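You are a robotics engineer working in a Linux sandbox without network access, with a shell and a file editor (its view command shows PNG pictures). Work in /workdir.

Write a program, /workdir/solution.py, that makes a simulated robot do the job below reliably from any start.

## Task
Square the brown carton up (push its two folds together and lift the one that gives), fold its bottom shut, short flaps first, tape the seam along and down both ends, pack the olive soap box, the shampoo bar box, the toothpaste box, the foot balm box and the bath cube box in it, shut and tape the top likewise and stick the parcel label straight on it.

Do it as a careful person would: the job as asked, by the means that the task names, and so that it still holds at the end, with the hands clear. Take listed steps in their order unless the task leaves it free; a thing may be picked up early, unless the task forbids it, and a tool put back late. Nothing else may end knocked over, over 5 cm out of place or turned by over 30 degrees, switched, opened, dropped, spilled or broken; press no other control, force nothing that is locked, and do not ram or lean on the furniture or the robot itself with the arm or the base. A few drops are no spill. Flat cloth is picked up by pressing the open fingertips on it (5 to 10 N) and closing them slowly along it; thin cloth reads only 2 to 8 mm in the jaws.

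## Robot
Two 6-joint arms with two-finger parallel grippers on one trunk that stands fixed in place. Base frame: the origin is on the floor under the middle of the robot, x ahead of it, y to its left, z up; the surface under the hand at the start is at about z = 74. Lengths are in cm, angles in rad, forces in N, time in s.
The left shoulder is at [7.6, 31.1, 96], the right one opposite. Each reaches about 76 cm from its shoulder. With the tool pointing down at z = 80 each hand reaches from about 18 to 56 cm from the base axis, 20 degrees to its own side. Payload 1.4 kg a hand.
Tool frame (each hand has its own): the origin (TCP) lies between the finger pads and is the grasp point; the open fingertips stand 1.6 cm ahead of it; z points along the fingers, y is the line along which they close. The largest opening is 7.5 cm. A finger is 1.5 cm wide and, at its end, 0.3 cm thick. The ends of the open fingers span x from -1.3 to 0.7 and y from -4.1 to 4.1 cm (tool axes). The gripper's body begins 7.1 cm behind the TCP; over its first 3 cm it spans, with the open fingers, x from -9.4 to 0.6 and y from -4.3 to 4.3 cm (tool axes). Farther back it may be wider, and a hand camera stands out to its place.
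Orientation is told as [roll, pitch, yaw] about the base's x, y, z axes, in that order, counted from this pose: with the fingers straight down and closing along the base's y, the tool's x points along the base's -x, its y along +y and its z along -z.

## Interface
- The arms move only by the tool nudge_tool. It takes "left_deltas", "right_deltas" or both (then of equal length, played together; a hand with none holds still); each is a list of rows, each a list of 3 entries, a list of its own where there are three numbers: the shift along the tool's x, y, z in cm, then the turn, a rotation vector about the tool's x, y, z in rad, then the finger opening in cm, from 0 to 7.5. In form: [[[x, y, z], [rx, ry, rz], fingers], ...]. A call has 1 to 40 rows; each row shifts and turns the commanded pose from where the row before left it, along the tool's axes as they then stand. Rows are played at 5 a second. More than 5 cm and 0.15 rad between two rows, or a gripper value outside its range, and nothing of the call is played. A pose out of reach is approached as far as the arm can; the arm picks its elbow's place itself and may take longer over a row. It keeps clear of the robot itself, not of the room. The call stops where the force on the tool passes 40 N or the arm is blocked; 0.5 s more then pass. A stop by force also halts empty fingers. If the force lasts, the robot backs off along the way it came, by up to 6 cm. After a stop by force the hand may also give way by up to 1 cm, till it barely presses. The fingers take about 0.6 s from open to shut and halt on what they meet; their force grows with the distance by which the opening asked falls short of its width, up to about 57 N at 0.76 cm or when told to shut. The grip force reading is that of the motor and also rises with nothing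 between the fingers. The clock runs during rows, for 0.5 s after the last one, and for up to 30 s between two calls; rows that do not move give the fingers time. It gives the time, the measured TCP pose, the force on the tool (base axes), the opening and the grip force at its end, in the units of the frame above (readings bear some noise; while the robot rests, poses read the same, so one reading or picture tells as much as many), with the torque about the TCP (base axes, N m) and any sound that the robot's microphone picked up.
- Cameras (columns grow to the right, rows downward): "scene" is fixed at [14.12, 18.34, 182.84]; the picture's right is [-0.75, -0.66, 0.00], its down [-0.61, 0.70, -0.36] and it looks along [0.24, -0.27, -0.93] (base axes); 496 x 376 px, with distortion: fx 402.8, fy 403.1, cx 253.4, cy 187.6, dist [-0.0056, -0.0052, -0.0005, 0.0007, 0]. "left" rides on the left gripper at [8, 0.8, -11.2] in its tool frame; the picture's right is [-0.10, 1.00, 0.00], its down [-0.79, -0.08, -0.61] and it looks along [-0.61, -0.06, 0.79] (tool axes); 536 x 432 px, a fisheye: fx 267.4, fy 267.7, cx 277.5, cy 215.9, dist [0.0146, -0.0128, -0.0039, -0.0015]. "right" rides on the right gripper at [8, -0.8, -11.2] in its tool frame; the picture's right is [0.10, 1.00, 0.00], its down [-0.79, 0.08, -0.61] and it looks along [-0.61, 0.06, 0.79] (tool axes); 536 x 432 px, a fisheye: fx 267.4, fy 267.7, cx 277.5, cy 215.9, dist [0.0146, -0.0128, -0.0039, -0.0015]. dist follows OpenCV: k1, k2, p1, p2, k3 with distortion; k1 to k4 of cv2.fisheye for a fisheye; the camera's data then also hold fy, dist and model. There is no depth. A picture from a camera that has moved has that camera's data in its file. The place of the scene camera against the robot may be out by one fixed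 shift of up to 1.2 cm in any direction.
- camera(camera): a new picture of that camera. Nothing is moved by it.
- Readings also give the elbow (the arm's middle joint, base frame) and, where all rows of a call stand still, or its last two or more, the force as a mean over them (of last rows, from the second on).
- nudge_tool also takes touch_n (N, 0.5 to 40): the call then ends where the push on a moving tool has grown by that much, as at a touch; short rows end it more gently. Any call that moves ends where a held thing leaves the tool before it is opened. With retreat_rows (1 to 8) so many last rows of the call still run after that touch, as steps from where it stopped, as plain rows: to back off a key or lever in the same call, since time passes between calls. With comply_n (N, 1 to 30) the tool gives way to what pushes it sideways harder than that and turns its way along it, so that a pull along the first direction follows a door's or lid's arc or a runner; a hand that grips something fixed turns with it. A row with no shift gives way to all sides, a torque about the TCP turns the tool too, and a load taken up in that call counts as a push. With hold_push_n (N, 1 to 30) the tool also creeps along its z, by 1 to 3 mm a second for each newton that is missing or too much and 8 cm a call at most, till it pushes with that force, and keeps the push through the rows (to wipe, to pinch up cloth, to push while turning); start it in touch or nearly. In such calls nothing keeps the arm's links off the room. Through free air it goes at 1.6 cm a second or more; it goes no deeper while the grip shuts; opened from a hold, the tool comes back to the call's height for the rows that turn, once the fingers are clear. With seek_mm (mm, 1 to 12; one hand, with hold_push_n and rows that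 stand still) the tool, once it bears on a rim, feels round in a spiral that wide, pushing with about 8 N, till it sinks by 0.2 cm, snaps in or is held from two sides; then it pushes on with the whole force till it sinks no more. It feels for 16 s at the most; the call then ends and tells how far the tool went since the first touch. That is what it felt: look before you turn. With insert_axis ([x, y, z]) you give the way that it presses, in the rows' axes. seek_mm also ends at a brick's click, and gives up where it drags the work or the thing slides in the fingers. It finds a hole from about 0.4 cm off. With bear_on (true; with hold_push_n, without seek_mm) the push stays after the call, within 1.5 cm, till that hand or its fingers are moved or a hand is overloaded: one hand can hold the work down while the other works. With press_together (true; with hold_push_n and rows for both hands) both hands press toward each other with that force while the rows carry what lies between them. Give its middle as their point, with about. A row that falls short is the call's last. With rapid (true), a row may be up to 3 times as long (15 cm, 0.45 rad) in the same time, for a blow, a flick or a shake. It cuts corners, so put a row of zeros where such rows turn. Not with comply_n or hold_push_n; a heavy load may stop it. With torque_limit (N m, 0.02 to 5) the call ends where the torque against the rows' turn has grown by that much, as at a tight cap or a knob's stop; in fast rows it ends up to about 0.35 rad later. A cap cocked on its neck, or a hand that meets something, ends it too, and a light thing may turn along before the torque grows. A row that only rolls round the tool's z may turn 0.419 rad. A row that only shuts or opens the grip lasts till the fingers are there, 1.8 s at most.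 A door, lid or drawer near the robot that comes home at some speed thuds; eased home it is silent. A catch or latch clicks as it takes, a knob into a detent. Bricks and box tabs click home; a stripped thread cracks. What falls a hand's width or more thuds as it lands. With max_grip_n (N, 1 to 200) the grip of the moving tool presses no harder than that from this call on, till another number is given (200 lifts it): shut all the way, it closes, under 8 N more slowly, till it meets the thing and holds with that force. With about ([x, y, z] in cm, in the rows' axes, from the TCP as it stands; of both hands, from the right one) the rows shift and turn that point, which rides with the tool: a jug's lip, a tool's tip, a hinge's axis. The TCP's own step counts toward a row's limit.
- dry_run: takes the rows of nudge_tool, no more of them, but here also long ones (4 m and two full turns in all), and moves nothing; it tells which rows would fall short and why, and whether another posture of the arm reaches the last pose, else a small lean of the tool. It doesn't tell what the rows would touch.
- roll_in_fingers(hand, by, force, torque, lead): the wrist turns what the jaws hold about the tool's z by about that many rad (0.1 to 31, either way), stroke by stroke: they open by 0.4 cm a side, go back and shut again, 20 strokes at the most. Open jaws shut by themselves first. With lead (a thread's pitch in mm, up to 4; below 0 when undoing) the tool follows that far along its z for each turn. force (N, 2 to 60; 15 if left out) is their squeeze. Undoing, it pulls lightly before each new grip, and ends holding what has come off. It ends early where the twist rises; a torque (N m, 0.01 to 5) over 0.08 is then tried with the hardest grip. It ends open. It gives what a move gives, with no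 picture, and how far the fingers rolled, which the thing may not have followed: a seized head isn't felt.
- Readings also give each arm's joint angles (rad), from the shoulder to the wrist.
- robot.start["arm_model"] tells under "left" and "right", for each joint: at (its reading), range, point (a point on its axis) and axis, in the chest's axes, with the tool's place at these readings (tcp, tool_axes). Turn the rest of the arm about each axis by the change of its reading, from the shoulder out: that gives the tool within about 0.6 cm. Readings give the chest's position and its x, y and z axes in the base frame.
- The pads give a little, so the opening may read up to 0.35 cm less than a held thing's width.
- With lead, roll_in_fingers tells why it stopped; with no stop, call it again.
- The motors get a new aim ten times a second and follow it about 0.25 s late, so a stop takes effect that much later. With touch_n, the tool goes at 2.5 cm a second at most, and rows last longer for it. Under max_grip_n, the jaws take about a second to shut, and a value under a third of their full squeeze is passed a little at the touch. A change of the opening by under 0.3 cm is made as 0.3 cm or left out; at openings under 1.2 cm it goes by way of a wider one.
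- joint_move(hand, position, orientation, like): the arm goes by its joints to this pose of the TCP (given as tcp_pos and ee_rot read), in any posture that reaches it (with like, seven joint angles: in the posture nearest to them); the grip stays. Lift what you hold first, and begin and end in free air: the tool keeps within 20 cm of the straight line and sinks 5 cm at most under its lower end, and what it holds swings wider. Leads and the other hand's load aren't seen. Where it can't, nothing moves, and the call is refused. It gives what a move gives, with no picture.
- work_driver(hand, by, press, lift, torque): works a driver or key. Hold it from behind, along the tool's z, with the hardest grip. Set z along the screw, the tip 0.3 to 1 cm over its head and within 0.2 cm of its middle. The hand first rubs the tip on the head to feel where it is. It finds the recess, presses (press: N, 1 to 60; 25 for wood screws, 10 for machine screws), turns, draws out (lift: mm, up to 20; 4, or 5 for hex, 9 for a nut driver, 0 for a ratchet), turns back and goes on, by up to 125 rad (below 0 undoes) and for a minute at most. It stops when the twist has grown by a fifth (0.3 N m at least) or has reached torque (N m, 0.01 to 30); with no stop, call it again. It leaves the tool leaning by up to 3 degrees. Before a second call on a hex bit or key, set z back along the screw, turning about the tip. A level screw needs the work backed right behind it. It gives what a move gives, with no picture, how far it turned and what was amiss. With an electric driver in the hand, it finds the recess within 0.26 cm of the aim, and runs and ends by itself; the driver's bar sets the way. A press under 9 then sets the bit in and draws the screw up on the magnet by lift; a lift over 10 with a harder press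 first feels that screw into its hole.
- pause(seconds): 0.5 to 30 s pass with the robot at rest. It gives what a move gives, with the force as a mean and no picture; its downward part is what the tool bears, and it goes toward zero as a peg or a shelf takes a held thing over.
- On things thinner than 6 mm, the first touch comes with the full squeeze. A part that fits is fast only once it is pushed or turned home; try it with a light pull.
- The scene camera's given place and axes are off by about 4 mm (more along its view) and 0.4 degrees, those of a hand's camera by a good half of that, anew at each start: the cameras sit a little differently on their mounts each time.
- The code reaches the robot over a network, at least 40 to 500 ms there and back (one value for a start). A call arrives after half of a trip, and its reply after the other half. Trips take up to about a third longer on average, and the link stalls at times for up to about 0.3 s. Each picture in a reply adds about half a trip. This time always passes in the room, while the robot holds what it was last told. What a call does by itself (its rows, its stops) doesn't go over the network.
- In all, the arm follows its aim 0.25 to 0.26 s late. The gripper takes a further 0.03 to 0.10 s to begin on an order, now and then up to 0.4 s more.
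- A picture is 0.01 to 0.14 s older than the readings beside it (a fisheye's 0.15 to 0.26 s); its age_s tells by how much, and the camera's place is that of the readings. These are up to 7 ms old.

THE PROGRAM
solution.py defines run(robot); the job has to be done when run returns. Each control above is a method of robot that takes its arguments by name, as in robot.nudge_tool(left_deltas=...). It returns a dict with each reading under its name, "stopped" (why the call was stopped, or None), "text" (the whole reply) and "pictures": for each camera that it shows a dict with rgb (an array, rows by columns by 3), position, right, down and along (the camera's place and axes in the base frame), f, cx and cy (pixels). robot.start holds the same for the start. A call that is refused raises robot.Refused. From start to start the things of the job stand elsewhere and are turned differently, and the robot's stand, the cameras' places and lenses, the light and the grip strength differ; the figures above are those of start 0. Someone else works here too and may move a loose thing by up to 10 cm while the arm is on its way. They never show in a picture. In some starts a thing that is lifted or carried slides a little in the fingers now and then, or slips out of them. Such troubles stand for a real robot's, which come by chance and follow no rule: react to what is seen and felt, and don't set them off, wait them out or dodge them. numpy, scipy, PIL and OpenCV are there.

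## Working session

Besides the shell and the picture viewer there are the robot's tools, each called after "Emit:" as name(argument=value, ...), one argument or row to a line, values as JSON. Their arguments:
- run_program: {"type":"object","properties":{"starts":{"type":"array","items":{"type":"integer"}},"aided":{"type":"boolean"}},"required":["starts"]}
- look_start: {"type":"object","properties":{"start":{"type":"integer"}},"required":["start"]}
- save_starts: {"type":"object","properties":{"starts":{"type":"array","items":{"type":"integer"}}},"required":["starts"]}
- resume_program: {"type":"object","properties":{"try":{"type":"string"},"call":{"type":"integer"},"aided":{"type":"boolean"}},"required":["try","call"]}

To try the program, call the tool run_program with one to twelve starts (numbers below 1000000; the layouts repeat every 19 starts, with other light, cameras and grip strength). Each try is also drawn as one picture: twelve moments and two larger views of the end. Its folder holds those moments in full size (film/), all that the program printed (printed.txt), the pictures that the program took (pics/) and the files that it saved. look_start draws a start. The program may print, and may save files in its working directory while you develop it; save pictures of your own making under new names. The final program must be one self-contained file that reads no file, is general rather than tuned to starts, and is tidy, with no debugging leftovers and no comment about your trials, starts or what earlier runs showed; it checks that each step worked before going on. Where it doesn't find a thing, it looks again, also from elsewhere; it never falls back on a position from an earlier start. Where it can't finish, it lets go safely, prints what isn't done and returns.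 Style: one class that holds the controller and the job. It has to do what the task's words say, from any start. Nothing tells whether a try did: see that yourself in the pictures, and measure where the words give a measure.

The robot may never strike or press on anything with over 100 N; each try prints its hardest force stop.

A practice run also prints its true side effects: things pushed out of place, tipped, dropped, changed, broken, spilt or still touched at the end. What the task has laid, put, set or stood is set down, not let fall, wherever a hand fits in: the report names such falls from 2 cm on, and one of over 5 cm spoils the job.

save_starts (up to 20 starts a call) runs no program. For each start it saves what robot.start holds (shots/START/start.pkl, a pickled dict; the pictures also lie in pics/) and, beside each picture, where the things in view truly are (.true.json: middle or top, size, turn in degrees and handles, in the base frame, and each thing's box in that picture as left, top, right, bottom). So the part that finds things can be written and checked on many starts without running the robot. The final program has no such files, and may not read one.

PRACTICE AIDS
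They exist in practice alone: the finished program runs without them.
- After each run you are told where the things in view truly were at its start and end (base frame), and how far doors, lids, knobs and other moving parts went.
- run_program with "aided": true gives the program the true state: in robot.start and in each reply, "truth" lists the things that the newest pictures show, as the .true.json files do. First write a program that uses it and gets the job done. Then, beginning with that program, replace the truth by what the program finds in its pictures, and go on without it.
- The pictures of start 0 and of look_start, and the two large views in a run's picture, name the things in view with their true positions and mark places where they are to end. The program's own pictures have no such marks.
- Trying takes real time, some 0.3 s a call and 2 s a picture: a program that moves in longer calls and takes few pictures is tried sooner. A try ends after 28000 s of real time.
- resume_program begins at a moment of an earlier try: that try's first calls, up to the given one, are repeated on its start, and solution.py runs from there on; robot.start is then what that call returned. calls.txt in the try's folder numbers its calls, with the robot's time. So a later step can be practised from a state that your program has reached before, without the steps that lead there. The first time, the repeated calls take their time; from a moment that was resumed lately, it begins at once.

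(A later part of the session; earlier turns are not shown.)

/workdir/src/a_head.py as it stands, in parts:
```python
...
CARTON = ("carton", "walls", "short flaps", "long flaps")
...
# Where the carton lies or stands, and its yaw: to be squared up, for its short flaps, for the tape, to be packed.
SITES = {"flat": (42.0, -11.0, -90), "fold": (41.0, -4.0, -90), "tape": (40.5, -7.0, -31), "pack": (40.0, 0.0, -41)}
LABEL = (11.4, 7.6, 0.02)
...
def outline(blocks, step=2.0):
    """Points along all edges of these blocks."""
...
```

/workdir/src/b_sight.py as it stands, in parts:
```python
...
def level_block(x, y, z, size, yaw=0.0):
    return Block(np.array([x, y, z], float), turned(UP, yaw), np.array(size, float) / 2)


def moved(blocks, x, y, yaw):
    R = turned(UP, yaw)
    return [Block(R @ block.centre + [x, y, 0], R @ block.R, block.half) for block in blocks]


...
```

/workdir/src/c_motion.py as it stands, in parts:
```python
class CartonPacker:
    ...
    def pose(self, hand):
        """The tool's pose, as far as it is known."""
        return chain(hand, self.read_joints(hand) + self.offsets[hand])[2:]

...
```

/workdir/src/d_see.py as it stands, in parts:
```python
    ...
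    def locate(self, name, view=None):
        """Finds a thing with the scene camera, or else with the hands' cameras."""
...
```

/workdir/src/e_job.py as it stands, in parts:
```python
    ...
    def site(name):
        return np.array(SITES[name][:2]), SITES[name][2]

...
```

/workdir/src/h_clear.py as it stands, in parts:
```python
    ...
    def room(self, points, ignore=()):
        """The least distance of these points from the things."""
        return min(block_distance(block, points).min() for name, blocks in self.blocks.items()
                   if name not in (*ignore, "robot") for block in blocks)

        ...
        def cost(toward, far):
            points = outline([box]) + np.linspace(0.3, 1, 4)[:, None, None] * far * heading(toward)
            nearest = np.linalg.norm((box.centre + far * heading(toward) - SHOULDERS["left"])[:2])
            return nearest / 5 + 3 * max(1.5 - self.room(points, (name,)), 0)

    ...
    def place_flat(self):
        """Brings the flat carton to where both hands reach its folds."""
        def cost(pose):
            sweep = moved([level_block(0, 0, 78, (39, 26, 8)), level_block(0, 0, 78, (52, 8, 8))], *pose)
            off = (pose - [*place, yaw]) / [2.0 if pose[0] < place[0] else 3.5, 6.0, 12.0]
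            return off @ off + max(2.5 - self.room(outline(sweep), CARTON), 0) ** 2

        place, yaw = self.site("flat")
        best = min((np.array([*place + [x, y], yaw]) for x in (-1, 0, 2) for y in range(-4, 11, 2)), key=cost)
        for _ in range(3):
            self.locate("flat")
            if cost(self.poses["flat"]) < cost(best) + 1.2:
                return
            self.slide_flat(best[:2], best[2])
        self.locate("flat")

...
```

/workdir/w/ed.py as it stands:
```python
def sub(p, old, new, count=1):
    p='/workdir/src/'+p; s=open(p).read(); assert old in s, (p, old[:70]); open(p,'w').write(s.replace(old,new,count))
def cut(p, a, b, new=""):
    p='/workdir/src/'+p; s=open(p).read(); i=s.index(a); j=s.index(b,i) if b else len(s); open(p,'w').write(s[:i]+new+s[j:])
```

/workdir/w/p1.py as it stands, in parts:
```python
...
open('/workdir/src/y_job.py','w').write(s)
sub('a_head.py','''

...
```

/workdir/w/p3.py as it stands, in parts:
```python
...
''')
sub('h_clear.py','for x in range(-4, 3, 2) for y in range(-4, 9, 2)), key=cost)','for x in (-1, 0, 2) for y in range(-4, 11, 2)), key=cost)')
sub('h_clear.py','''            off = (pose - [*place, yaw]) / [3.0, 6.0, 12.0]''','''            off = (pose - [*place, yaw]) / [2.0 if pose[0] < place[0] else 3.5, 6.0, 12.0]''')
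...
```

```bash
cd /workdir; cat src/d_see.py src/dev.py w/e42.py
```

```text
    # ---------------------------------------------------------------- seeing

    def look(self, camera):
        """A new picture, with the camera where it is known to be."""
        picture = self.robot.camera(camera=camera)["pictures"][camera]
        balls = []
        for hand in SIDE:
            tool = self.tool_balls(hand, self.opening(hand))
            centres, radii = arm_balls(hand, self.read_joints(hand) + self.offsets[hand],
                                       tool[tool[:, 0] < 1] if hand == camera else tool)
            balls.append(np.column_stack([centres, radii + (0.25 if hand == camera else 1.5)]))
        view = developed(picture, np.vstack(balls))
        if camera == "scene":
            turn, shift = self.scene_shift(self.scene_error)
        else:
            (read_p, read_R), (p, R) = chain(camera, self.read_joints(camera))[2:], self.pose(camera)
            turn, shift = R @ read_R.T, p - R @ read_R.T @ read_p
        return view._replace(position=turn @ view.position + shift, R=turn @ view.R)

    @staticmethod
    def scene_shift(error):
        turn, middle = turned(UP, error[2]), 45 * AHEAD
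        return turn, middle - turn @ middle + [*error[:2], 0]

    def screens(self, *but):
        """What may hide a thing or be taken for it."""
        names = ("feeder", "leaflet", "gun", "toothpaste box", "walls", "short flaps", "long flaps")
        return [PLATE] + [block for name in names if name not in but for block in self.blocks.get(name, ())]

    def set_pose(self, name, pose):
        self.poses[name] = np.array(pose, float)
        if name == "flat":
            u = heading(pose[2])
            self.note(on_table(Tube(np.array([*pose[:2], 0.0]), np.column_stack([u, UP, np.cross(u, UP)]), 2.0, False,
                                    (0, 0, 0, 0))))
        else:
            self.blocks[name] = moved(bulk_of(name), *pose)

    def refine(self, name, view, pose, wide=1.0):
        """Fits a thing's edges to a picture, from this pose on. Tells whether they lie on edges there."""
        parts = [("white", [SHEET])] if name == "leaflet" else looks_of(name)
        colours, blocks = zip(*((colour, block) for colour, blocks in parts for block in blocks))
        screens = self.screens(name, *(CARTON if name == "flat" else ()))
        for spread in wide * np.array([(0.5, 0.5, 5 / wide), (0.25, 0.25, 3 / wide)]):
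            pose, _, support, count = fit_edges(lambda v: (view, moved(blocks, *v)), colours, pose, spread, screens, rounds=3)
        self.dbg_found(name, view, count, support, pose)  #dbg
        shown = min(in_sight(view, outline(moved(blocks, *pose)), [PLATE]).mean() for _, blocks in parts)
        if support < (0.4 if name == "leaflet" else 0.65) or shown < 0.25:
            return False
        if name in self.poses and name not in ("gun", "feeder"):
            period = 90 if name in BOXES and BOXES[name][0] < 6 else 180
            pose[2] = self.poses[name][2] + wrapped(pose[2] - self.poses[name][2], period)
        self.set_pose(name, pose)
        return True

    def find(self, name, view, near=None, reach=16):
        """Looks for a thing on the table in a picture, all over or near a place. Tells whether it is there."""
        parts, screens = looks_of(name), self.screens(name, *(CARTON if name == "flat" else ()))
        yaws = {"gun": range(-120, 91, 10), "feeder": range(-90, 91, 10), "leaflet": range(-70, 71, 5),
                "flat": range(-175, 0, 5)}.get(name, range(0, 180, 10))
        askew = {"leaflet": 22, "feeder": 75}.get(name, 180)
        middle, reach = ((45, -10), 64) if near is None else (near, reach)
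        score, *pose = search(view, parts, np.array(middle, float), reach, yaws, screens, askew)
        if np.hypot(*np.subtract(pose[:2], middle)) > 2:
            score, *pose = search(view, parts, np.array(pose[:2]), 5, yaws, screens, askew)
        self.score = score  #dbg
        if name == "leaflet":
            return score > 0.15 and self.refine(name, view, pose, 4.0)
        least = 0.55 if name == "gun" else 0.42 if name in BOXES and not view.lens[3] else 0.28
        return score > least and self.refine(name, view, pose)

    def confirm(self, name, camera):
        """Takes a last look at a thing before the hand goes for it."""
        before, view = self.poses[name], self.look(camera)
        if not (self.refine(name, view, before, 1.6) or self.find(name, view, before[:2], 12)):
            raise Trouble(f"the {name} is not where it was")
        if np.linalg.norm((self.poses[name] - before) * [1, 1, 0.1]) > 4:
            raise Trouble(f"the {name} has been moved")

    def locate(self, name, view=None):
        """Finds a thing with the scene camera, or else with the hands' cameras."""
        if view is None:
            self.park()
            view = self.look("scene")
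        if name in self.poses and self.find(name, view, self.poses[name][:2], 12) or self.find(name, view):
            return
        spots = [(38, -55), (55, -48), (20, -55), (60, -30), (42, -10), (24, 5), (62, 0), (28, 28), (55, 25), (42, 45)]
        likely = self.poses.get(name, (42, 25) if name in BOXES else (44, -48))[:2]
        for spot in sorted([likely, *spots], key=lambda spot: np.hypot(*np.subtract(spot, likely))):
            hand = "left" if spot[1] > 0 else "right"
            if self.look_at(hand, np.array([*spot, TABLE]), 34) and self.find(name, self.look(hand), spot, 22):
                return
        raise Trouble(f"the {name} is not to be seen")

    def look_at(self, hand, target, far, spins=range(0, 360, 30), face=UP):
        """Brings a hand's camera to look at a point on a face of something. Tells whether there is a way to."""
        sight = heading(25 if face[2] else 39) @ [[0, 0, 1], [-1, 0, 0], [0, 0, 0]]

        def axes(*posture):
            return tilted(*posture, unit((target - SHOULDERS[hand]) * [1, 1, 0]))

        def plan(_, *posture):
            return [fingertip(target - far * axes(*posture) @ sight, axes(*posture), 7.5, None, CAMERA)]

        options = choices(graded(spins), graded(range(-30, 61, 15), 10, 100), graded(range(-50, 51, 25), 0, 100))
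        options = [(cost, posture) for cost, posture in options if -axes(*posture) @ sight @ face > 0.5 + 0.1 * face[2]]
        found = self.ranked(hand, plan, options, need=2.0, enough=4.0)
        if found:
            self.travel(**{hand: found[0][2][0]}, rest=2)
        return bool(found)

    def survey(self):
        """Finds all things, and how the arms and the scene camera are out."""
        self.park()
        view = self.look("scene")
        names = ("leaflet", "feeder", "gun", "flat", *BOXES)
        missing = [name for name in names if not self.find(name, view)]
        if "flat" in missing:
            self.locate("flat", view)
        self.calibrate([name for name in names if name not in missing and name != "leaflet"])
        view = self.look("scene")
        for name in names[1:]:
            self.locate(name, view)
        self.table = table_outline(view, [pose[:2] for pose in self.poses.values()])
        grid = np.array([(x, y, TABLE + 1.5) for x in range(22, 63, 3) for y in range(-5, 56, 3)])
        self.spots = grid[in_sight(view, grid, [PLATE])]

    def calibrate(self, names):
        """Looks at the things from several postures with each hand, and works out the offsets of its joints."""
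        parts = [(colour, block) for name in names if name != "flat" for colour, blocks in looks_of(name)
                 for block in moved(blocks, *self.poses[name])] + [("card", block) for block in panels(self.carton)]
        colours, blocks = zip(*parts)
        sightings, errors = [], np.zeros(15)

        def misses(values):
            turn, shift = self.scene_shift(values[12:])
            out = [values / np.array([0.045] * 12 + [0.8, 0.8, 0.4])]
            for hand, offsets in zip(SIDE, values[:12].reshape(2, 6)):
                out.append((chain(hand, WORKING + offsets)[2] - chain(hand, WORKING)[2]) / 0.5)
            for hand, q, seen_p, seen_R, weight in sightings:
                p, R = chain(hand, q + values[:12].reshape(2, 6)[list(SIDE).index(hand)])[2:]
                miss = weight @ [*p - turn @ seen_p - shift, *np.degrees(rotvec(R @ (turn @ seen_R).T))]
                out.append(miss / (1 + miss @ miss / 16) ** 0.4)
            return np.concatenate(out)

        for hand in SIDE:
            middle = np.array([*self.carton.centre[:2], TABLE]) + 7 * SIDE[hand] * np.array([0, 1, 0])
            for spins, aside, far in (((180,), (0, 0), 28), ((90, 105, 120), (5, 6), 25), ((75, 90, 105), (-4, -4), 31),
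                                      ((180, 165, 195), (6, 10), 24), ((270, 255, 240), (3, -3), 27),
                                      ((240, 225, 210), (-5, 8), 31), ((180, 150, 210), (12, 22 + 8 * SIDE[hand]), 32)):
                if not self.look_at(hand, middle + [aside[0], aside[1] * SIDE[hand], 0], far, spins):
                    continue
                view, (p, R), (turn, shift) = self.look(hand), self.pose(hand), self.scene_shift(errors[12:])

                def model(values):
                    twist = turn.T @ cv2.Rodrigues(np.radians(values[3:]))[0]
                    tcp = (p + values[:3] - shift) @ turn
                    balls = np.column_stack([tcp + (view.balls[:, :3] - p) @ twist.T, view.balls[:, 3]])
                    return view._replace(position=tcp + twist @ (view.position - p), R=twist @ view.R, balls=balls), blocks

                fit = fit_edges(model, colours, np.zeros(6), [1.0] * 3 + [3.5] * 3, [PLATE], folds=0.3, rounds=7)
                print("   calibrate", hand, F(fit.values), F(fit.support, 2), fit.count)  #dbg
                if fit.support > 0.6 and fit.count > 80:
                    spread = fit.covariance + np.diag([0.12] * 3 + [0.25] * 3) ** 2
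                    sightings.append((hand, self.read_joints(hand), (p + fit.values[:3] - shift) @ turn,
                                      turn.T @ cv2.Rodrigues(np.radians(fit.values[3:]))[0] @ R,
                                      np.linalg.inv(np.linalg.cholesky(spread))))
                    errors = least_squares(misses, errors).x
                    self.offsets, self.scene_error = dict(zip(SIDE, errors[:12].reshape(2, 6))), errors[12:]
                    for each in SIDE:
                        self.aim[each] = Aim(*self.pose(each), self.aim[each].gap, np.zeros(3), TIP)
            self.park(hand)
        print("   offsets", F(np.degrees(errors[:12])), "scene", F(errors[12:], 2), "misses", F(np.linalg.norm(misses(errors)[21:].reshape(-1, 6), axis=1)))  #dbg

    def see_carton(self, *others, flaps=12.0):
        """Finds the carton about where and as it is taken to be, or else as one of these other shapes."""
        view, expected = self.look("scene"), self.carton
        screens = self.screens(*CARTON, "toothpaste box")
        evidence = card_evidence(view, screens + [b for name in BOXES for b in self.blocks.get(name, ())])
        _, tube, fit = self.fit_carton(view, evidence, screens, [expected], range(-12, 13, 4), 6, flaps)
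        first = self.carton_agrees(view, evidence, tube)
        if first < 0.9 or fit.support < 0.7:
            found = [self.fit_carton(view, evidence, screens, [shape], range(-90, 90, 6), 25, flaps)
                     for shape in (expected, *others)]
            _, tube, fit = max(found, key=lambda f: f[0])
        self.dbg_carton(view, expected, tube, fit, first, self.carton_agrees(view, evidence, tube))  #dbg
        if self.carton_agrees(view, evidence, tube) < 0.8:
            raise Trouble("the carton is not in a shape that can be made out")
        self.note(tube)
        self.table = table_outline(view, self.table[:, 0])
        return tube

    @staticmethod
    def carton_agrees(view, evidence, tube):
        """The share of the carton's picture, as seen or as modelled, in which the two agree."""
        mask = shadow_of(view, panels(tube)) > 0
        regions = ndimage.label(ndimage.binary_opening(evidence > 0.1))[0]
        seen = np.isin(regions, regions[mask]) & (regions > 0)
        hull = cv2.fillConvexPoly(np.uint8(mask), cv2.convexHull(np.int32(project(view, corners(panels(tube))))), 1)
        seen &= mask | (hull == 0)
        mask &= evidence != 0
        return (mask & seen).sum() / max((mask | seen).sum(), 1)

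    @staticmethod
    def fit_carton(view, evidence, screens, shapes, turns, reach, flaps):
        """The best fit of the carton's shapes, turned by any of these angles and shifted by up to `reach`."""
        def changed(tube, x=0.0, y=0.0, turn=0.0, shear=0.0, *bends):
            return on_table(tube._replace(centre=tube.centre + [x, y, 0], R=turned(UP, turn) @ tube.R, shear=tube.shear + shear,
                                          flaps=tuple(np.add(tube.flaps, bends or 0))))

        loose = not shapes[0].shut and max(shapes[0].flaps) < 60
        shears = [s for s in range(-24, 25, 8) if 0 < shapes[0].shear + s < 140] if loose else [0]
        _, tube = max((match_carton(view, evidence, changed(shape, 0, 0, turn, shear), reach)
                       for shape in shapes for turn in turns for shear in shears), key=lambda found: found[0])
        for scale in (1.0, 0.5):
            spread = scale * np.array([0.6, 0.6, 3.0, 5.0 if loose else 2.5 - 2.4 * tube.shut, *[flaps] * 4])
            fit = fit_edges(lambda v: (view, panels(changed(tube, *v))), ["card"] * 12, np.zeros(8), spread, screens, rounds=3)
            tube = changed(tube, *fit.values)
        return float((evidence * shadow_of(view, panels(tube))).sum()), tube, fit

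# ---------------------------------------------------------------- development only
import base64, pickle, traceback, zlib


def F(v, n=1):
    return "(" + " ".join(f"{x:.{n}f}" for x in np.ravel(v)) + ")"


plain = lambda o: (type(o).__name__, [plain(x) for x in o]) if hasattr(o, "_fields") else ("dict", {k: plain(v) for k, v in o.items()}) if isinstance(o, dict) else (type(o).__name__, [plain(x) for x in o]) if isinstance(o, (list, tuple)) else ("raw", o)
_print = print
def print(*a):
    with open("log.txt", "a") as f:
        _print(*a, file=f)


class Counting:
    def __init__(self, robot, n):
        self.robot, self.n, self.start, self.Refused = robot, n, robot.start, robot.Refused
        self.truth = robot.start.get("truth")

    def __getattr__(self, name):
        def call(**k):
            r = getattr(self.robot, name)(**k)
            self.n += 1
            new = r.get("truth")
            old = {t["name"]: t for t in self.truth or [] if "centre" in t}
            for t in new or []:
                if t["name"] in old and "carton " not in t["name"] and np.linalg.norm(np.subtract(t["centre"], old[t["name"]]["centre"])) > 1.5:
                    near = min(np.linalg.norm(np.subtract(r[h + "_tcp_pos"], t["centre"])) for h in SIDE) if "left_tcp_pos" in r else 99
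                    grip = min(r.get(h + "_finger_gap", 7.5) if np.linalg.norm(np.subtract(r.get(h + "_tcp_pos", 0), t["centre"])) < 9 else 7.5 for h in SIDE)
                    if "carton" not in t["name"] and grip > 5.9 or near > 25:
                        print(f"   ** MOVED[{self.n}] {t['name']} {old[t['name']]['centre']} {old[t['name']]['yaw']} -> {t['centre']} {t['yaw']} hand {near:.0f}")
            self.truth = new
            return r
        return call


class Dev(CartonPacker):
    T = None
    fake = None

    def play(self, rows, options):
        qs = {h: inverse_kinematics(h, *(np.array([pose[k] for _, pose in rows[h]]) for k in (0, 1)))[0] if h in rows
              else inverse_kinematics(h, *self.sent[h])[0] for h in SIDE}
        qa = {h: self.joints_at(h, [a for a, _ in rows[h]]) if h in rows else self.joints(h) for h in SIDE}
        apart = [self.arms_apart("left", q["left"], q["right"]).min() + 1.5 for q in (qs, qa)]
        if min(apart) < 1.5:
            print("   !! arms apart (cmd, aim)", F(apart))
        for h in rows:
            cen, rad = arm_balls(h, qa[h], self.tool_balls(h, rows[h][0][0].gap))
            near = [(round(min((block_distance(b, cen) - rad).min() for b in bl), 1), nm) for nm, bl in self.blocks.items() if nm in ("leaflet", "feeder", "robot") or nm in BOXES and nm not in self.packed and h == "right"]
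            if min(near)[0] < 0.5 and "pinch" not in str(options):
                self.warn(f"{h} {min(near)[0]} {min(near)[1]} in " + "<".join(f.name for f in traceback.extract_stack()[-3:-6:-1]))
        stopped = super().play(rows, options)
        if stopped:
            print(f"   ## STOP[{self.robot.n}]", self.last["stopped"], "in", "<".join(f.name for f in traceback.extract_stack()[-3:-6:-1]))
        return stopped

    def warn(self, text):
        print("   !! near", text)

    def say(self, hand, label="", at=TIP):
        p, R = self.pose(hand)
        a = self.aim[hand]
        print(f"[{self.robot.n}] {label} {hand[0]} at={F(p + R @ at)} e={F(p + R @ at - a.p - a.R @ at)} f={F(self.felt(hand, at))} g={self.opening(hand)} {self.last['stopped'] or ''}")

    def truth(self, label="", cam=None, quiet=False):
        if cam:
            self.robot.camera(camera=cam)
        if self.robot.truth is None:
            return {}
        T = {t["name"].replace("brown carton ", ""): t for t in self.robot.truth}
        self.T = dict(self.T or {}, **T)
        W = {"".join(w[0] for w in k.split()): t["now"] for k, t in T.items() if "now" in t}
        wall = W.get("lw", W.get("rw", 180 - W.get("bw", 180)))
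        s = f"wall={wall:.0f} " + " ".join(f"{k}={a:.0f}" for k, a in sorted(W.items()) if k[-1] == "f" and abs(a) > 0.6)
        c, i = T.get("brown carton"), T.get("inside")
        if not quiet:
            print(f"  T{self.robot.n}", label, s, (c["centre"], c["yaw"], c["tilt"]) if c else "", ("in", i["top"], i["yaw"]) if i and not c else "")
        return T

    def dbg(self, label, *hands):
        self.truth(label)
        if hands:
            print("      ", *[f"{h[0]}: e={F(self.point(h, self.aim[h].at) - self.aim[h].p - self.aim[h].R @ self.aim[h].at)} f={F(self.felt(h, self.aim[h].at))} g={self.opening(h)}" for h in hands], self.last["stopped"] or "")

    def dbg_roller(self, step):
        top, d, n = self.seam()
        at = self.aim["right"].at; p = self.point("right", at) - top; f = self.felt("right", at)
        c = (self.truth(quiet=True).get("brown carton") or {})
        print(f"  R{self.robot.n}", F(step), "->", F([p @ d, p @ n, p[2]]), "f", F([f @ d, f @ n, f[2]]), c.get("centre", ""), c.get("yaw", ""), self.last["stopped"] or "", *re.findall("heard.*", self.last["text"]))

    def dbg_pictures(self):
        self.robot.camera(camera="left")
        T = self.truth("", "scene", True)
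        g = T.get("blue tape gun") or {}
        if "handles" in g:
            top, d, n = self.seam()
            v = unit(np.array(g["centre"]) - g["handles"][0]); R = frame(-n - (-n @ v) * v, v) @ turned(UP, -9.9)
            p = np.array(g["centre"]) + R @ GUN_ROLLER - top
            print("       TRUE roller", F([p @ d, p @ n, p[2]]), g["tilt"], g["yaw"])

    def true_carton(self, E):
        T = self.truth("see", None, True)
        if not T:
            return None
        f = T.get("brown carton")
        if f is None:
            f = dict(T["inside"]) if "inside" in T else None
        ref = self.T["brown carton"] if f is None else f
        R = turned(UP, wrapped(ref["yaw"] - bearing(E.R[:, 0]), 180)) @ E.R
        W = {k: t["now"] for k, t in T.items() if "now" in t}
        shear = W.get("left wall", W.get("right wall", 180 - W.get("back wall", 180 - E.shear)))
        if E.shut: shear = 90.0
        tube = E._replace(R=R, shear=shear)
        for name, ks in (("brown carton", (1, 3)), ("back wall", (1, 3)), ("left wall", (0, 2)), ("right wall", (0, 2))):
            if name in T:
                P = panels(tube)
                off = min((np.array(T[name]["centre"]) - P[k].centre for k in ks), key=np.linalg.norm)
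                tube = tube._replace(centre=tube.centre + off)
                break
        flaps = list(E.flaps)
        for name, t in T.items():
            if name.endswith("flap") and (np.array(t["pivot"]) - tube.centre) @ tube.R[:, 2] > 0:
                flaps[int(np.argmin([np.linalg.norm(side_of(tube, k)[0] - t["pivot"]) for k in range(4)]))] = t["now"]
        return on_table(tube._replace(flaps=tuple(flaps)))

    def look(self, camera):
        view = super().look(camera)
        with open("looks.pkl", "ab") as f:
            pickle.dump(plain((self.robot.n, camera, view._replace(tint=None, light=None), {h: self.read_joints(h) for h in SIDE}, self.offsets, self.scene_error, self.robot.truth, self.blocks, self.poses, self.held)), f)
        return view

    def true_of(self, name):
        T = {t["name"].replace("brown carton ", ""): t for t in self.robot.truth or []}
        t = T.get({"gun": "blue tape gun", "feeder": "parcel label", "flat": "brown carton"}.get(name, name))
        if t:
            return np.array([*(np.array(t["centre"]) + 8 * heading(t["yaw"]) * (name == "flat"))[:2], t["yaw"] + 90 * (name == "feeder")])

    def off(self, name, pose):
        t = self.true_of(name)
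        if t is None:
            return "at " + F(pose)
        e = np.array(pose) - t
        return "err " + F([*e[:2], wrapped(e[2], 90 if name in ("shampoo bar box", "foot balm box") else 180 if name in BOXES else 360)])

    def dbg_found(self, name, view, score, support, pose):
        print(f"   find[{self.robot.n}{'h' if view.lens[3] else 's'}] {name[:7]} {self.__dict__.pop('score', 0):.2f}/{support:.2f}/{score} {F(pose, 0)} {self.off(name, pose)}")

    def dbg_thing(self, name, pose):
        print(f"   laid[{self.robot.n}] {name[:7]} {F(pose, 0)} {self.off(name, pose)}")

    def dbg_carton(self, view, E, t, fit, first, agree):
        true = None
        try:
            true = self.true_carton(t)
            err = f"err {F((t.centre - true.centre)[:2])} yaw {wrapped(bearing(t.R[:, 0]) - bearing(true.R[:, 0]), 180):.1f} sh {t.shear - true.shear:.1f} true flaps {F(true.flaps, 0)}"
        except Exception as e:
            err = repr(e)
        print(f"   SEE[{self.robot.n}] {F(t.centre)} yaw {bearing(t.R[:, 0]):.0f} sh {t.shear:.0f} fl {F(t.flaps, 0)} agree {first:.2f}/{agree:.2f} sup {fit.support:.2f} | {err} | exp {F((E.centre - t.centre)[:2])} {wrapped(bearing(E.R[:, 0]) - bearing(t.R[:, 0]), 180):.0f} {E.shear - t.shear:.0f}")
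        with open("cartons.pkl", "ab") as f:
            pickle.dump(plain((self.robot.n, view._replace(tint=None, light=None), E, t, true, self.blocks)), f)

    def dbg_label(self, what):
        top, d, n = self.seam()
        self.robot.camera(camera="scene" if what in ("over", "pressed", "left") else "right")
        t = [t for t in self.robot.truth or [] if t["name"] == "parcel label"]
        print("     L", self.robot.n, what, [(F([(x["centre"] - top) @ v for v in (d, n, UP)]), round(wrapped(x["yaw"] + 90 - bearing(d), 180)), x["tilt"], x["foot_top_z"]) for x in t], self.opening("right"), F(self.felt("right")), self.last["stopped"] or "", *re.findall("heard.*", self.last["text"]))

    def dbg_packed(self):
        self.truth("packed", "left"); self.true_boxes()

    def dbg_inspect(self):
        top, d, n = self.seam()
        views = {"top": self.look("scene")}; calls = {"top": self.robot.n}
        for hand in SIDE:
            out = SIDE[hand] * d
            if any(self.look_at(hand, top + 12 * out - 4 * UP, far, face=out) for far in (24, 20, 28)):
                views[hand] = self.look(hand); calls[hand] = self.robot.n
            self.park(hand)
        print("   INSPECT", calls)
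        with open("inspect.pkl", "ab") as f:
            pickle.dump(plain((calls, {k: v._replace(tint=None, light=None) for k, v in views.items()}, self.carton)), f)

    def nearest(self, hand, aim, names=("walls", "short flaps", "long flaps")):
        tool = self.tool_balls(hand, aim.gap)
        cen, rad = arm_balls(hand, self.joints_at(hand, [aim])[0], tool)
        d, nm, k, i = min(((block_distance(b, cen) - rad).min(), nm, k, (block_distance(b, cen) - rad).argmin()) for nm in names for k, b in enumerate(self.blocks[nm]))
        return f"{d:.1f} {nm[0]}{k} {F(tool[i - 13][:3], 0) if i >= 13 else i}"

    def true_boxes(self):
        top, d, n = self.seam()
        for t in self.robot.truth or []:
            p = np.array(t.get("centre", [999, 0, 0])) - top
            if t["name"] in BOXES and np.linalg.norm(p[:2]) < 14:
                print("       ", t["name"][:8], F([p @ d, p @ n, t["centre"][2] - TABLE]), "yaw", round(wrapped(t["yaw"] - bearing(d), 180)), "tilt", t["tilt"], t["foot_top_z"])

    def mark(self, name):
        state = {k: v for k, v in self.__dict__.items() if k not in ("robot", "last")}
        with open(f"state_{name}.pkl", "wb") as f:
            pickle.dump((self.robot.n, name, plain(state), {k: v for k, v in self.last.items() if k not in ("pictures", "truth")}), f)
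        print(f"== {name} call {self.robot.n} t={self.last['time_s']:.0f}")


def revive(x):
    kind, v = x
    if kind == "raw":
        return v
    if kind == "dict":
        return {k: revive(w) for k, w in v.items()}
    items = [revive(w) for w in v]
    return items if kind == "list" else tuple(items) if kind == "tuple" else globals()[kind](*items)


def make(robot, cls):
    if STATE:
        n, name, state, last = pickle.loads(zlib.decompress(base64.b64decode(STATE)))
        c = cls.__new__(cls)
        c.robot, c.last = Counting(robot, n), last
        c.__dict__.update(revive(state))
        return c, name
    return cls(Counting(robot, 0)), None


def stages(robot, steps):
    c, stage = make(robot, Dev)
    names = [n for n, _ in steps]
    import time
    for name, step in steps[names.index(stage) + 1 if stage else 0:]:
        for k in range(3):
            try:
                if k:
                    c.withdraw(); c.look_over()
                step(c)
                break
            except (Trouble, robot.Refused) as e:
                print("!! TROUBLE", name, c.robot.n, e, "|", c.last["stopped"], "|", " < ".join(f.name for f in traceback.extract_tb(e.__traceback__)[::-1][:4]))
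                _print("trouble", name, c.robot.n, e)
            except Exception:
                print(traceback.format_exc()); _print("crash", name, c.robot.n); return
        else:
            return
        c.mark(name); print("   cpu", round(time.process_time()))
    _print("done")

def run(robot):
    stages(robot, [("survey", Dev.survey), ("room", Dev.make_room), ("open", Dev.open_carton), ("fold1", Dev.fold_shut), ("tape1", Dev.tape_shut),
                   ("turn", Dev.turn_over), ("pack", Dev.pack_boxes), ("fold2", Dev.fold_shut), ("tape2", Dev.tape_shut), ("gun", Dev.return_gun), ("label", Dev.stick_label)])
```

```bash
cd /workdir; cat w/dry2.py w/par.sh w/ed.py; cat w/s22.py | head -40
```

```text
"""planning check with a perfect robot and no pictures: dry2.py layouts 'stage,stage' [-v]"""
from vis import *
from s12 import truth
import time
V='-v' in sys.argv
import off; _print=off._print
if not V: off.print=lambda *a: None
class Perfect:
    Refused=RuntimeError
    def __init__(s,N): s.start=pickle.load(open(f'/workdir/shots/{N}/start.pkl','rb')); s.t=0
    def reply(s):
        c=s.c; d=dict(c.last,stopped=None,text="snap",truth=None,time_s=s.t)
        for h in SIDE:
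            d[h+"_tcp_pos"]=c.aim[h].p; d[h+"_ee_rot"]=Rotation.from_matrix(c.aim[h].R@TOOL_DOWN.T).as_euler("xyz"); d[h+"_finger_gap"]=c.aim[h].gap or (c.w if h==c.wh else 0)
        return d
    def nudge_tool(s,**k): s.t+=0.8+0.2*len(k.get("left_deltas") or k.get("right_deltas")); return s.reply()
    def pause(s,seconds): s.t+=seconds; return s.reply()
class Dry(Dev):
    w,wh=0,None
    def look(s,cam): return s.view
    def refine(s,name,*a,**k): return s.find(name)
    def find(s,name,*a,**k):
        if name not in s.blocks and name!="flat": s.set_pose(name,s.poses[name])
        return True
    def see_carton(s,*a,**k): return s.carton
    def dbg_pictures(s): pass
    def dbg_label(s,w): pass
    def dbg_packed(s): pass
    def dbg_inspect(s): s.acts.append("see"+"".join(h[0] for h in SIDE if any(s.look_at(h, s.seam()[0] + 12 * SIDE[h]*s.seam()[1] - 4 * UP, far, face=SIDE[h]*s.seam()[1]) for far in (24,20,28)) and not s.park(h)))
    def warn(s,t):
        k=t.split(" ",2)[2]
        if k not in s.__dict__.setdefault("warned",[]) and not ("box" in k and "put_aside" in k) and not ("feeder" in k and "fetch_label" in k): s.warned.append(k); s.acts.append("["+t[0]+t[t.index(" "):].split("<")[0]+"]")
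    def pick(s,hand,name,grip): s.wh=hand; s.w=s.box_grip(s.blocks[name][0],*grip)[1]; s.acts.append(hand[0]+":"+name[:4]); super().pick(hand,name,grip)
    def take_gun(s,*a): s.wh,s.w="right",2.2; super().take_gun(*a)
    def lay_gun(s,pose,*a): s.acts.append("gun"+F(s.poses["gun"],0)+F(pose,0)); super().lay_gun(pose,*a)
    def slide_flat(s,place,yaw): s.acts.append("flat"+F(place,0)); super().slide_flat(place,yaw)
    def drag(s,name):
        super().drag(name); h=[h for h in SIDE if h in s.moved][0]; s.acts.append("drag"+h[0]+name[:4]); s.set_pose(name,[*s.moved[h][-1].p[:2]+(s.moved[h][-1].R@TIP)[:2],s.poses[name][2]])
    def move(s,**k):
        if k.get("step")==1.2: s.moved=k
        return super().move(**k)
    def roll(s,*steps,**k):
        a,z=super().roll(*steps,**k)
        return (a,z-3) if len(steps)==1 and len(steps[0])==5 and steps[0][4]==7 and a>12.5 else (a,z)
LEAF={0:(78,-10,-2),1:(64.7,-5.7,-4),2:(76,6.4,0),3:(67.7,.6,-1),4:(75,-1,2),5:(75.6,-3.7,1),6:(73.8,0,-1),7:(65.3,2.4,-2),8:(64.6,-3.5,-1),9:(69.7,1,1),10:(80,-7.7,0),11:(66.7,9,5),12:(65,0,-6),13:(73.6,1,-4),14:(63,-5,2),15:(54.5,-39,-45),16:(79.7,10,1.5),17:(76,-3,0),18:(61,-13,-1)}
GUNS={0:(50,-56,-4),1:(36,-44,22),2:(47,-39,10),3:(36,-48.5,22),4:(49,-54,16),5:(48,-47,16),9:(47,-49,12),11:(43,-39,17),12:(36,-44,12),15:(3.9,-55.5,-54),17:(47.6,-48.2,0)}
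def world(N):
    r=Perfect(N); c=Dry(Counting(r,0)); r.c=c; c.acts=[]; T=truth(N); c.robot.truth=list(T.values())
    p=r.start['pictures']['scene']; c.view=v=developed(p,balls_at({}))
    for name in ("feeder","gun","flat",*BOXES):
        t=c.true_of(name)
        if name=="gun" and N in GUNS: t=GUNS[N]
        if name=="flat" and t is None: t={11:(36,0,-90),16:(51,0,-79)}[N]
        if t is None: t={"gun":(LEAF[N][0]-28,-47,10),"feeder":(28,-57,-50) if N==15 else (60,-38,0)}.get(name,(36,40,0)); _print("   (no truth for",name,")")
        c.set_pose(name,t)
    c.robot.truth=None
    c.set_pose("leaflet",LEAF[N]); c.calibrate=lambda names:None; c.survey()
    c.table=np.float32([(np.array([*LEAF[N][:2],0])+turned(UP,LEAF[N][2])@[x,y,0])[:2] for x,y in ((-50,-75),(25,-75),(25,60),(-50,60))])[:,None]
    return c
ALL="make_room();open_carton();fold_shut();tape_shut();turn_over();pack_boxes();fold_shut();tape_shut();return_gun();stick_label()"
if __name__=="__main__":
  for N in eval(sys.argv[1]):
    t0=time.time(); c=world(N)
    try:
        for st in (ALL if sys.argv[2]=="all" else sys.argv[2]).split(";"): eval("c."+st)
        res="ok"
    except Trouble as e: res="TROUBLE "+st+" "+str(e)+" | "+" < ".join(f.name for f in traceback.extract_tb(e.__traceback__)[::-1][:4])
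    _print(N,res,*c.acts,f"t={c.last['time_s']:.0f} calls={c.robot.n} cpu={time.time()-t0:.0f}",flush=True)
#!/bin/bash
# par.sh 'stages' : dry run on all layouts
cd /workdir/w; export OMP_NUM_THREADS=1 OPENBLAS_NUM_THREADS=1
timeout 570 python3 dry2.py "${2:-list(range(19))}[::2]" "$1" > /tmp/a.txt 2>&1 &
timeout 570 python3 dry2.py "${2:-list(range(19))}[1::2]" "$1" > /tmp/b.txt 2>&1; wait
cat /tmp/a.txt /tmp/b.txt | cut -c1-260 | tail -50
def sub(p, old, new, count=1):
    p='/workdir/src/'+p; s=open(p).read(); assert old in s, (p, old[:70]); open(p,'w').write(s.replace(old,new,count))
def cut(p, a, b, new=""):
    p='/workdir/src/'+p; s=open(p).read(); i=s.index(a); j=s.index(b,i) if b else len(s); open(p,'w').write(s[:i]+new+s[j:])
from dry2 import *
c=world(17); c.park()
for b in (*BOXES,"feeder","gun","leaflet"): del c.blocks[b]
class Got(Exception): pass
def ch(hands,plan,options,what,**r):
    f=[(round(float(s),1),h[0],*o[0]) for h in hands for s,o,_ in c.ranked(h,plan,options[:2500],**r)]; raise Got(max(f) if f else None)
c.choose=ch
for yaw in eval(sys.argv[1]):
  for x in (41,44,47):
    line=f"{yaw} {x}:"
    for y in (-14,-8,-2):
        c.set_pose("flat",(x,y,yaw)); c.park()
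        try: c.square_up()
        except Trouble as e:
            if "not open" not in str(e): line+=f" | {y} nopop {str(e)[4]}"; continue
        u=heading(yaw); c.note(on_table(Tube(np.array([x,y,0.])-2.2*u,np.column_stack([u,UP,np.cross(u,UP)]),44.,False,(0,0,0,0)))); c.park()
        try: c.stand_up(np.array([41.,-4]),-78)
        except Got as g: line+=f" | {y} {g}"
    sys.stdout.write(line+"\n")
```

```bash
cd /workdir/w; cat > /tmp/p.py <<'EOF'
from ed import *
sub("a_head.py",'"flat": (42.0, -11.0, -90)','"flat": (44.5, -11.0, -101)')
cut("h_clear.py","        def cost(pose):\n            sweep","        for _ in range(3):\n            self.locate(\"flat\")",'''        def cost(pose):
            sweep = moved([level_block(0, 0, 78, (39, 26, 8)), level_block(0, 0, 78, (52, 8, 8))], *pose)
            off = (pose - [*place, yaw + 2.5 * (pose[0] - place[0])]) / [4.0, 6.0, 5.0]
            return off @ off + max(2.5 - self.room(outline(sweep), CARTON), 0) ** 2

        place, yaw = self.site("flat")
        best = min((np.array([*place + [x, y], yaw + 2.5 * x]) for x in (-3.5, -2, 0, 2) for y in range(-4, 11, 2)), key=cost)
''')
EOF
python3 /tmp/p.py; cd ..; python3 build.py w/e42.py; cd w; cat off.py | head -20; ./par.sh "make_room();open_carton()"
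```

```text
"""offline harness: from off import *; c=dummy()"""
import glob, pickle, sys
exec("".join(open(p).read() for p in sorted(glob.glob('/workdir/src/[a-y]_*.py'))) + open('/workdir/src/dev.py').read())
class Fake:
    Refused = RuntimeError
    def __init__(s, start=0): s.start = pickle.load(open(f'/workdir/shots/{start}/start.pkl','rb'))
print = _print
def dummy(start=0):
    c = Dev(Counting(Fake(start), 0))
    for h in SIDE: c.aim[h] = Aim(*chain(h, PARKED)[2:], 0.0, np.zeros(3), TIP)
    return c
0 ok gun(50 -56 -4)(50 -56 26) l:foot l:toot l:sham flat(42 -11) t=183 calls=73 cpu=4
2 ok gun(47 -39 10)(47 -45 30) l:foot flat(42 -9) t=151 calls=57 cpu=5
4 ok gun(49 -54 16)(49 -54 26) l:oliv l:toot l:bath flat(41 -11) t=185 calls=73 cpu=6
   (no truth for gun )
6 ok gun(46 -47 10)(46 -47 30) l:oliv l:sham l:toot r:foot [r -1.6 foot balm box in move] l:foot flat(42 -11) t=232 calls=91 cpu=8
   (no truth for gun )
8 ok gun(37 -47 10)(37 -47 15) l:sham l:oliv l:foot flat(42 -11) t=189 calls=73 cpu=7
   (no truth for gun )
10 ok gun(52 -47 10)(46 -47 30) l:sham l:foot dragloliv dragloliv l:oliv flat(42 -11) t=227 calls=80 cpu=6
12 ok gun(36 -44 12)(36 -44 22) l:oliv l:bath l:foot flat(41 -7) t=187 calls=73 cpu=6
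   (no truth for gun )
14 ok l:sham l:bath l:oliv r:foot [r -1.8 foot balm box in move] l:foot flat(42 -11) t=210 calls=80 cpu=8
   (no truth for gun )
16 ok gun(52 -47 10)(52 -47 35) l:oliv dragltoot l:toot flat(42 -11) t=190 calls=69 cpu=4
   (no truth for gun )
18 ok [r -1.3 feeder in move] gun(33 -47 10)(33 -53 10) [r 0.1 feeder in move] l:toot [l 0.0 robot in move] l:oliv [l 0.3 robot in move] l:bath l:sham l:foot flat(42 -11) [r -0.9 feeder in move] t=219 calls=89 cpu=7
1 ok l:sham l:toot l:oliv l:foot flat(42 -7) t=182 calls=70 cpu=7
3 ok l:bath l:toot flat(41 -5) t=147 calls=54 cpu=6
5 ok gun(48 -47 16)(48 -47 31) l:oliv l:toot l:foot flat(42 -11) t=183 calls=73 cpu=6
   (no truth for gun )
7 ok gun(37 -47 10)(37 -47 20) l:oliv l:toot l:foot flat(42 -1) [r -0.7 feeder in move] t=180 calls=73 cpu=6
9 ok gun(47 -49 12)(47 -49 27) l:sham dragloliv l:oliv t=168 calls=64 cpu=6
11 ok gun(43 -39 17)(43 -45 27) l:toot flat(42 -9) t=151 calls=57 cpu=5
   (no truth for gun )
13 ok gun(46 -47 10)(46 -47 30) l:toot l:bath r:foot [r -1.8 foot balm box in move] l:foot flat(42 -11) t=213 calls=83 cpu=7
15 TROUBLE make_room() the olive soap box cannot be fetched | fetch < clear_site < make_room < <module> l:sham dragltoot [r -0.3 toothpaste box in move] dragrtoot dragrtoot r:bath [r -1.7 bath cube box in move] [r -0.3 bath cube box in move] dragrbath [r -0.6 
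17 ok gun(48 -48 0)(45 -48 25) l:sham draglbath l:bath l:foot flat(42 -11) t=203 calls=77 cpu=6Traceback (most recent call last):
  File "/tmp/p.py", line 1, in <module>
    from ed import *
ModuleNotFoundError: No module named 'ed'
```

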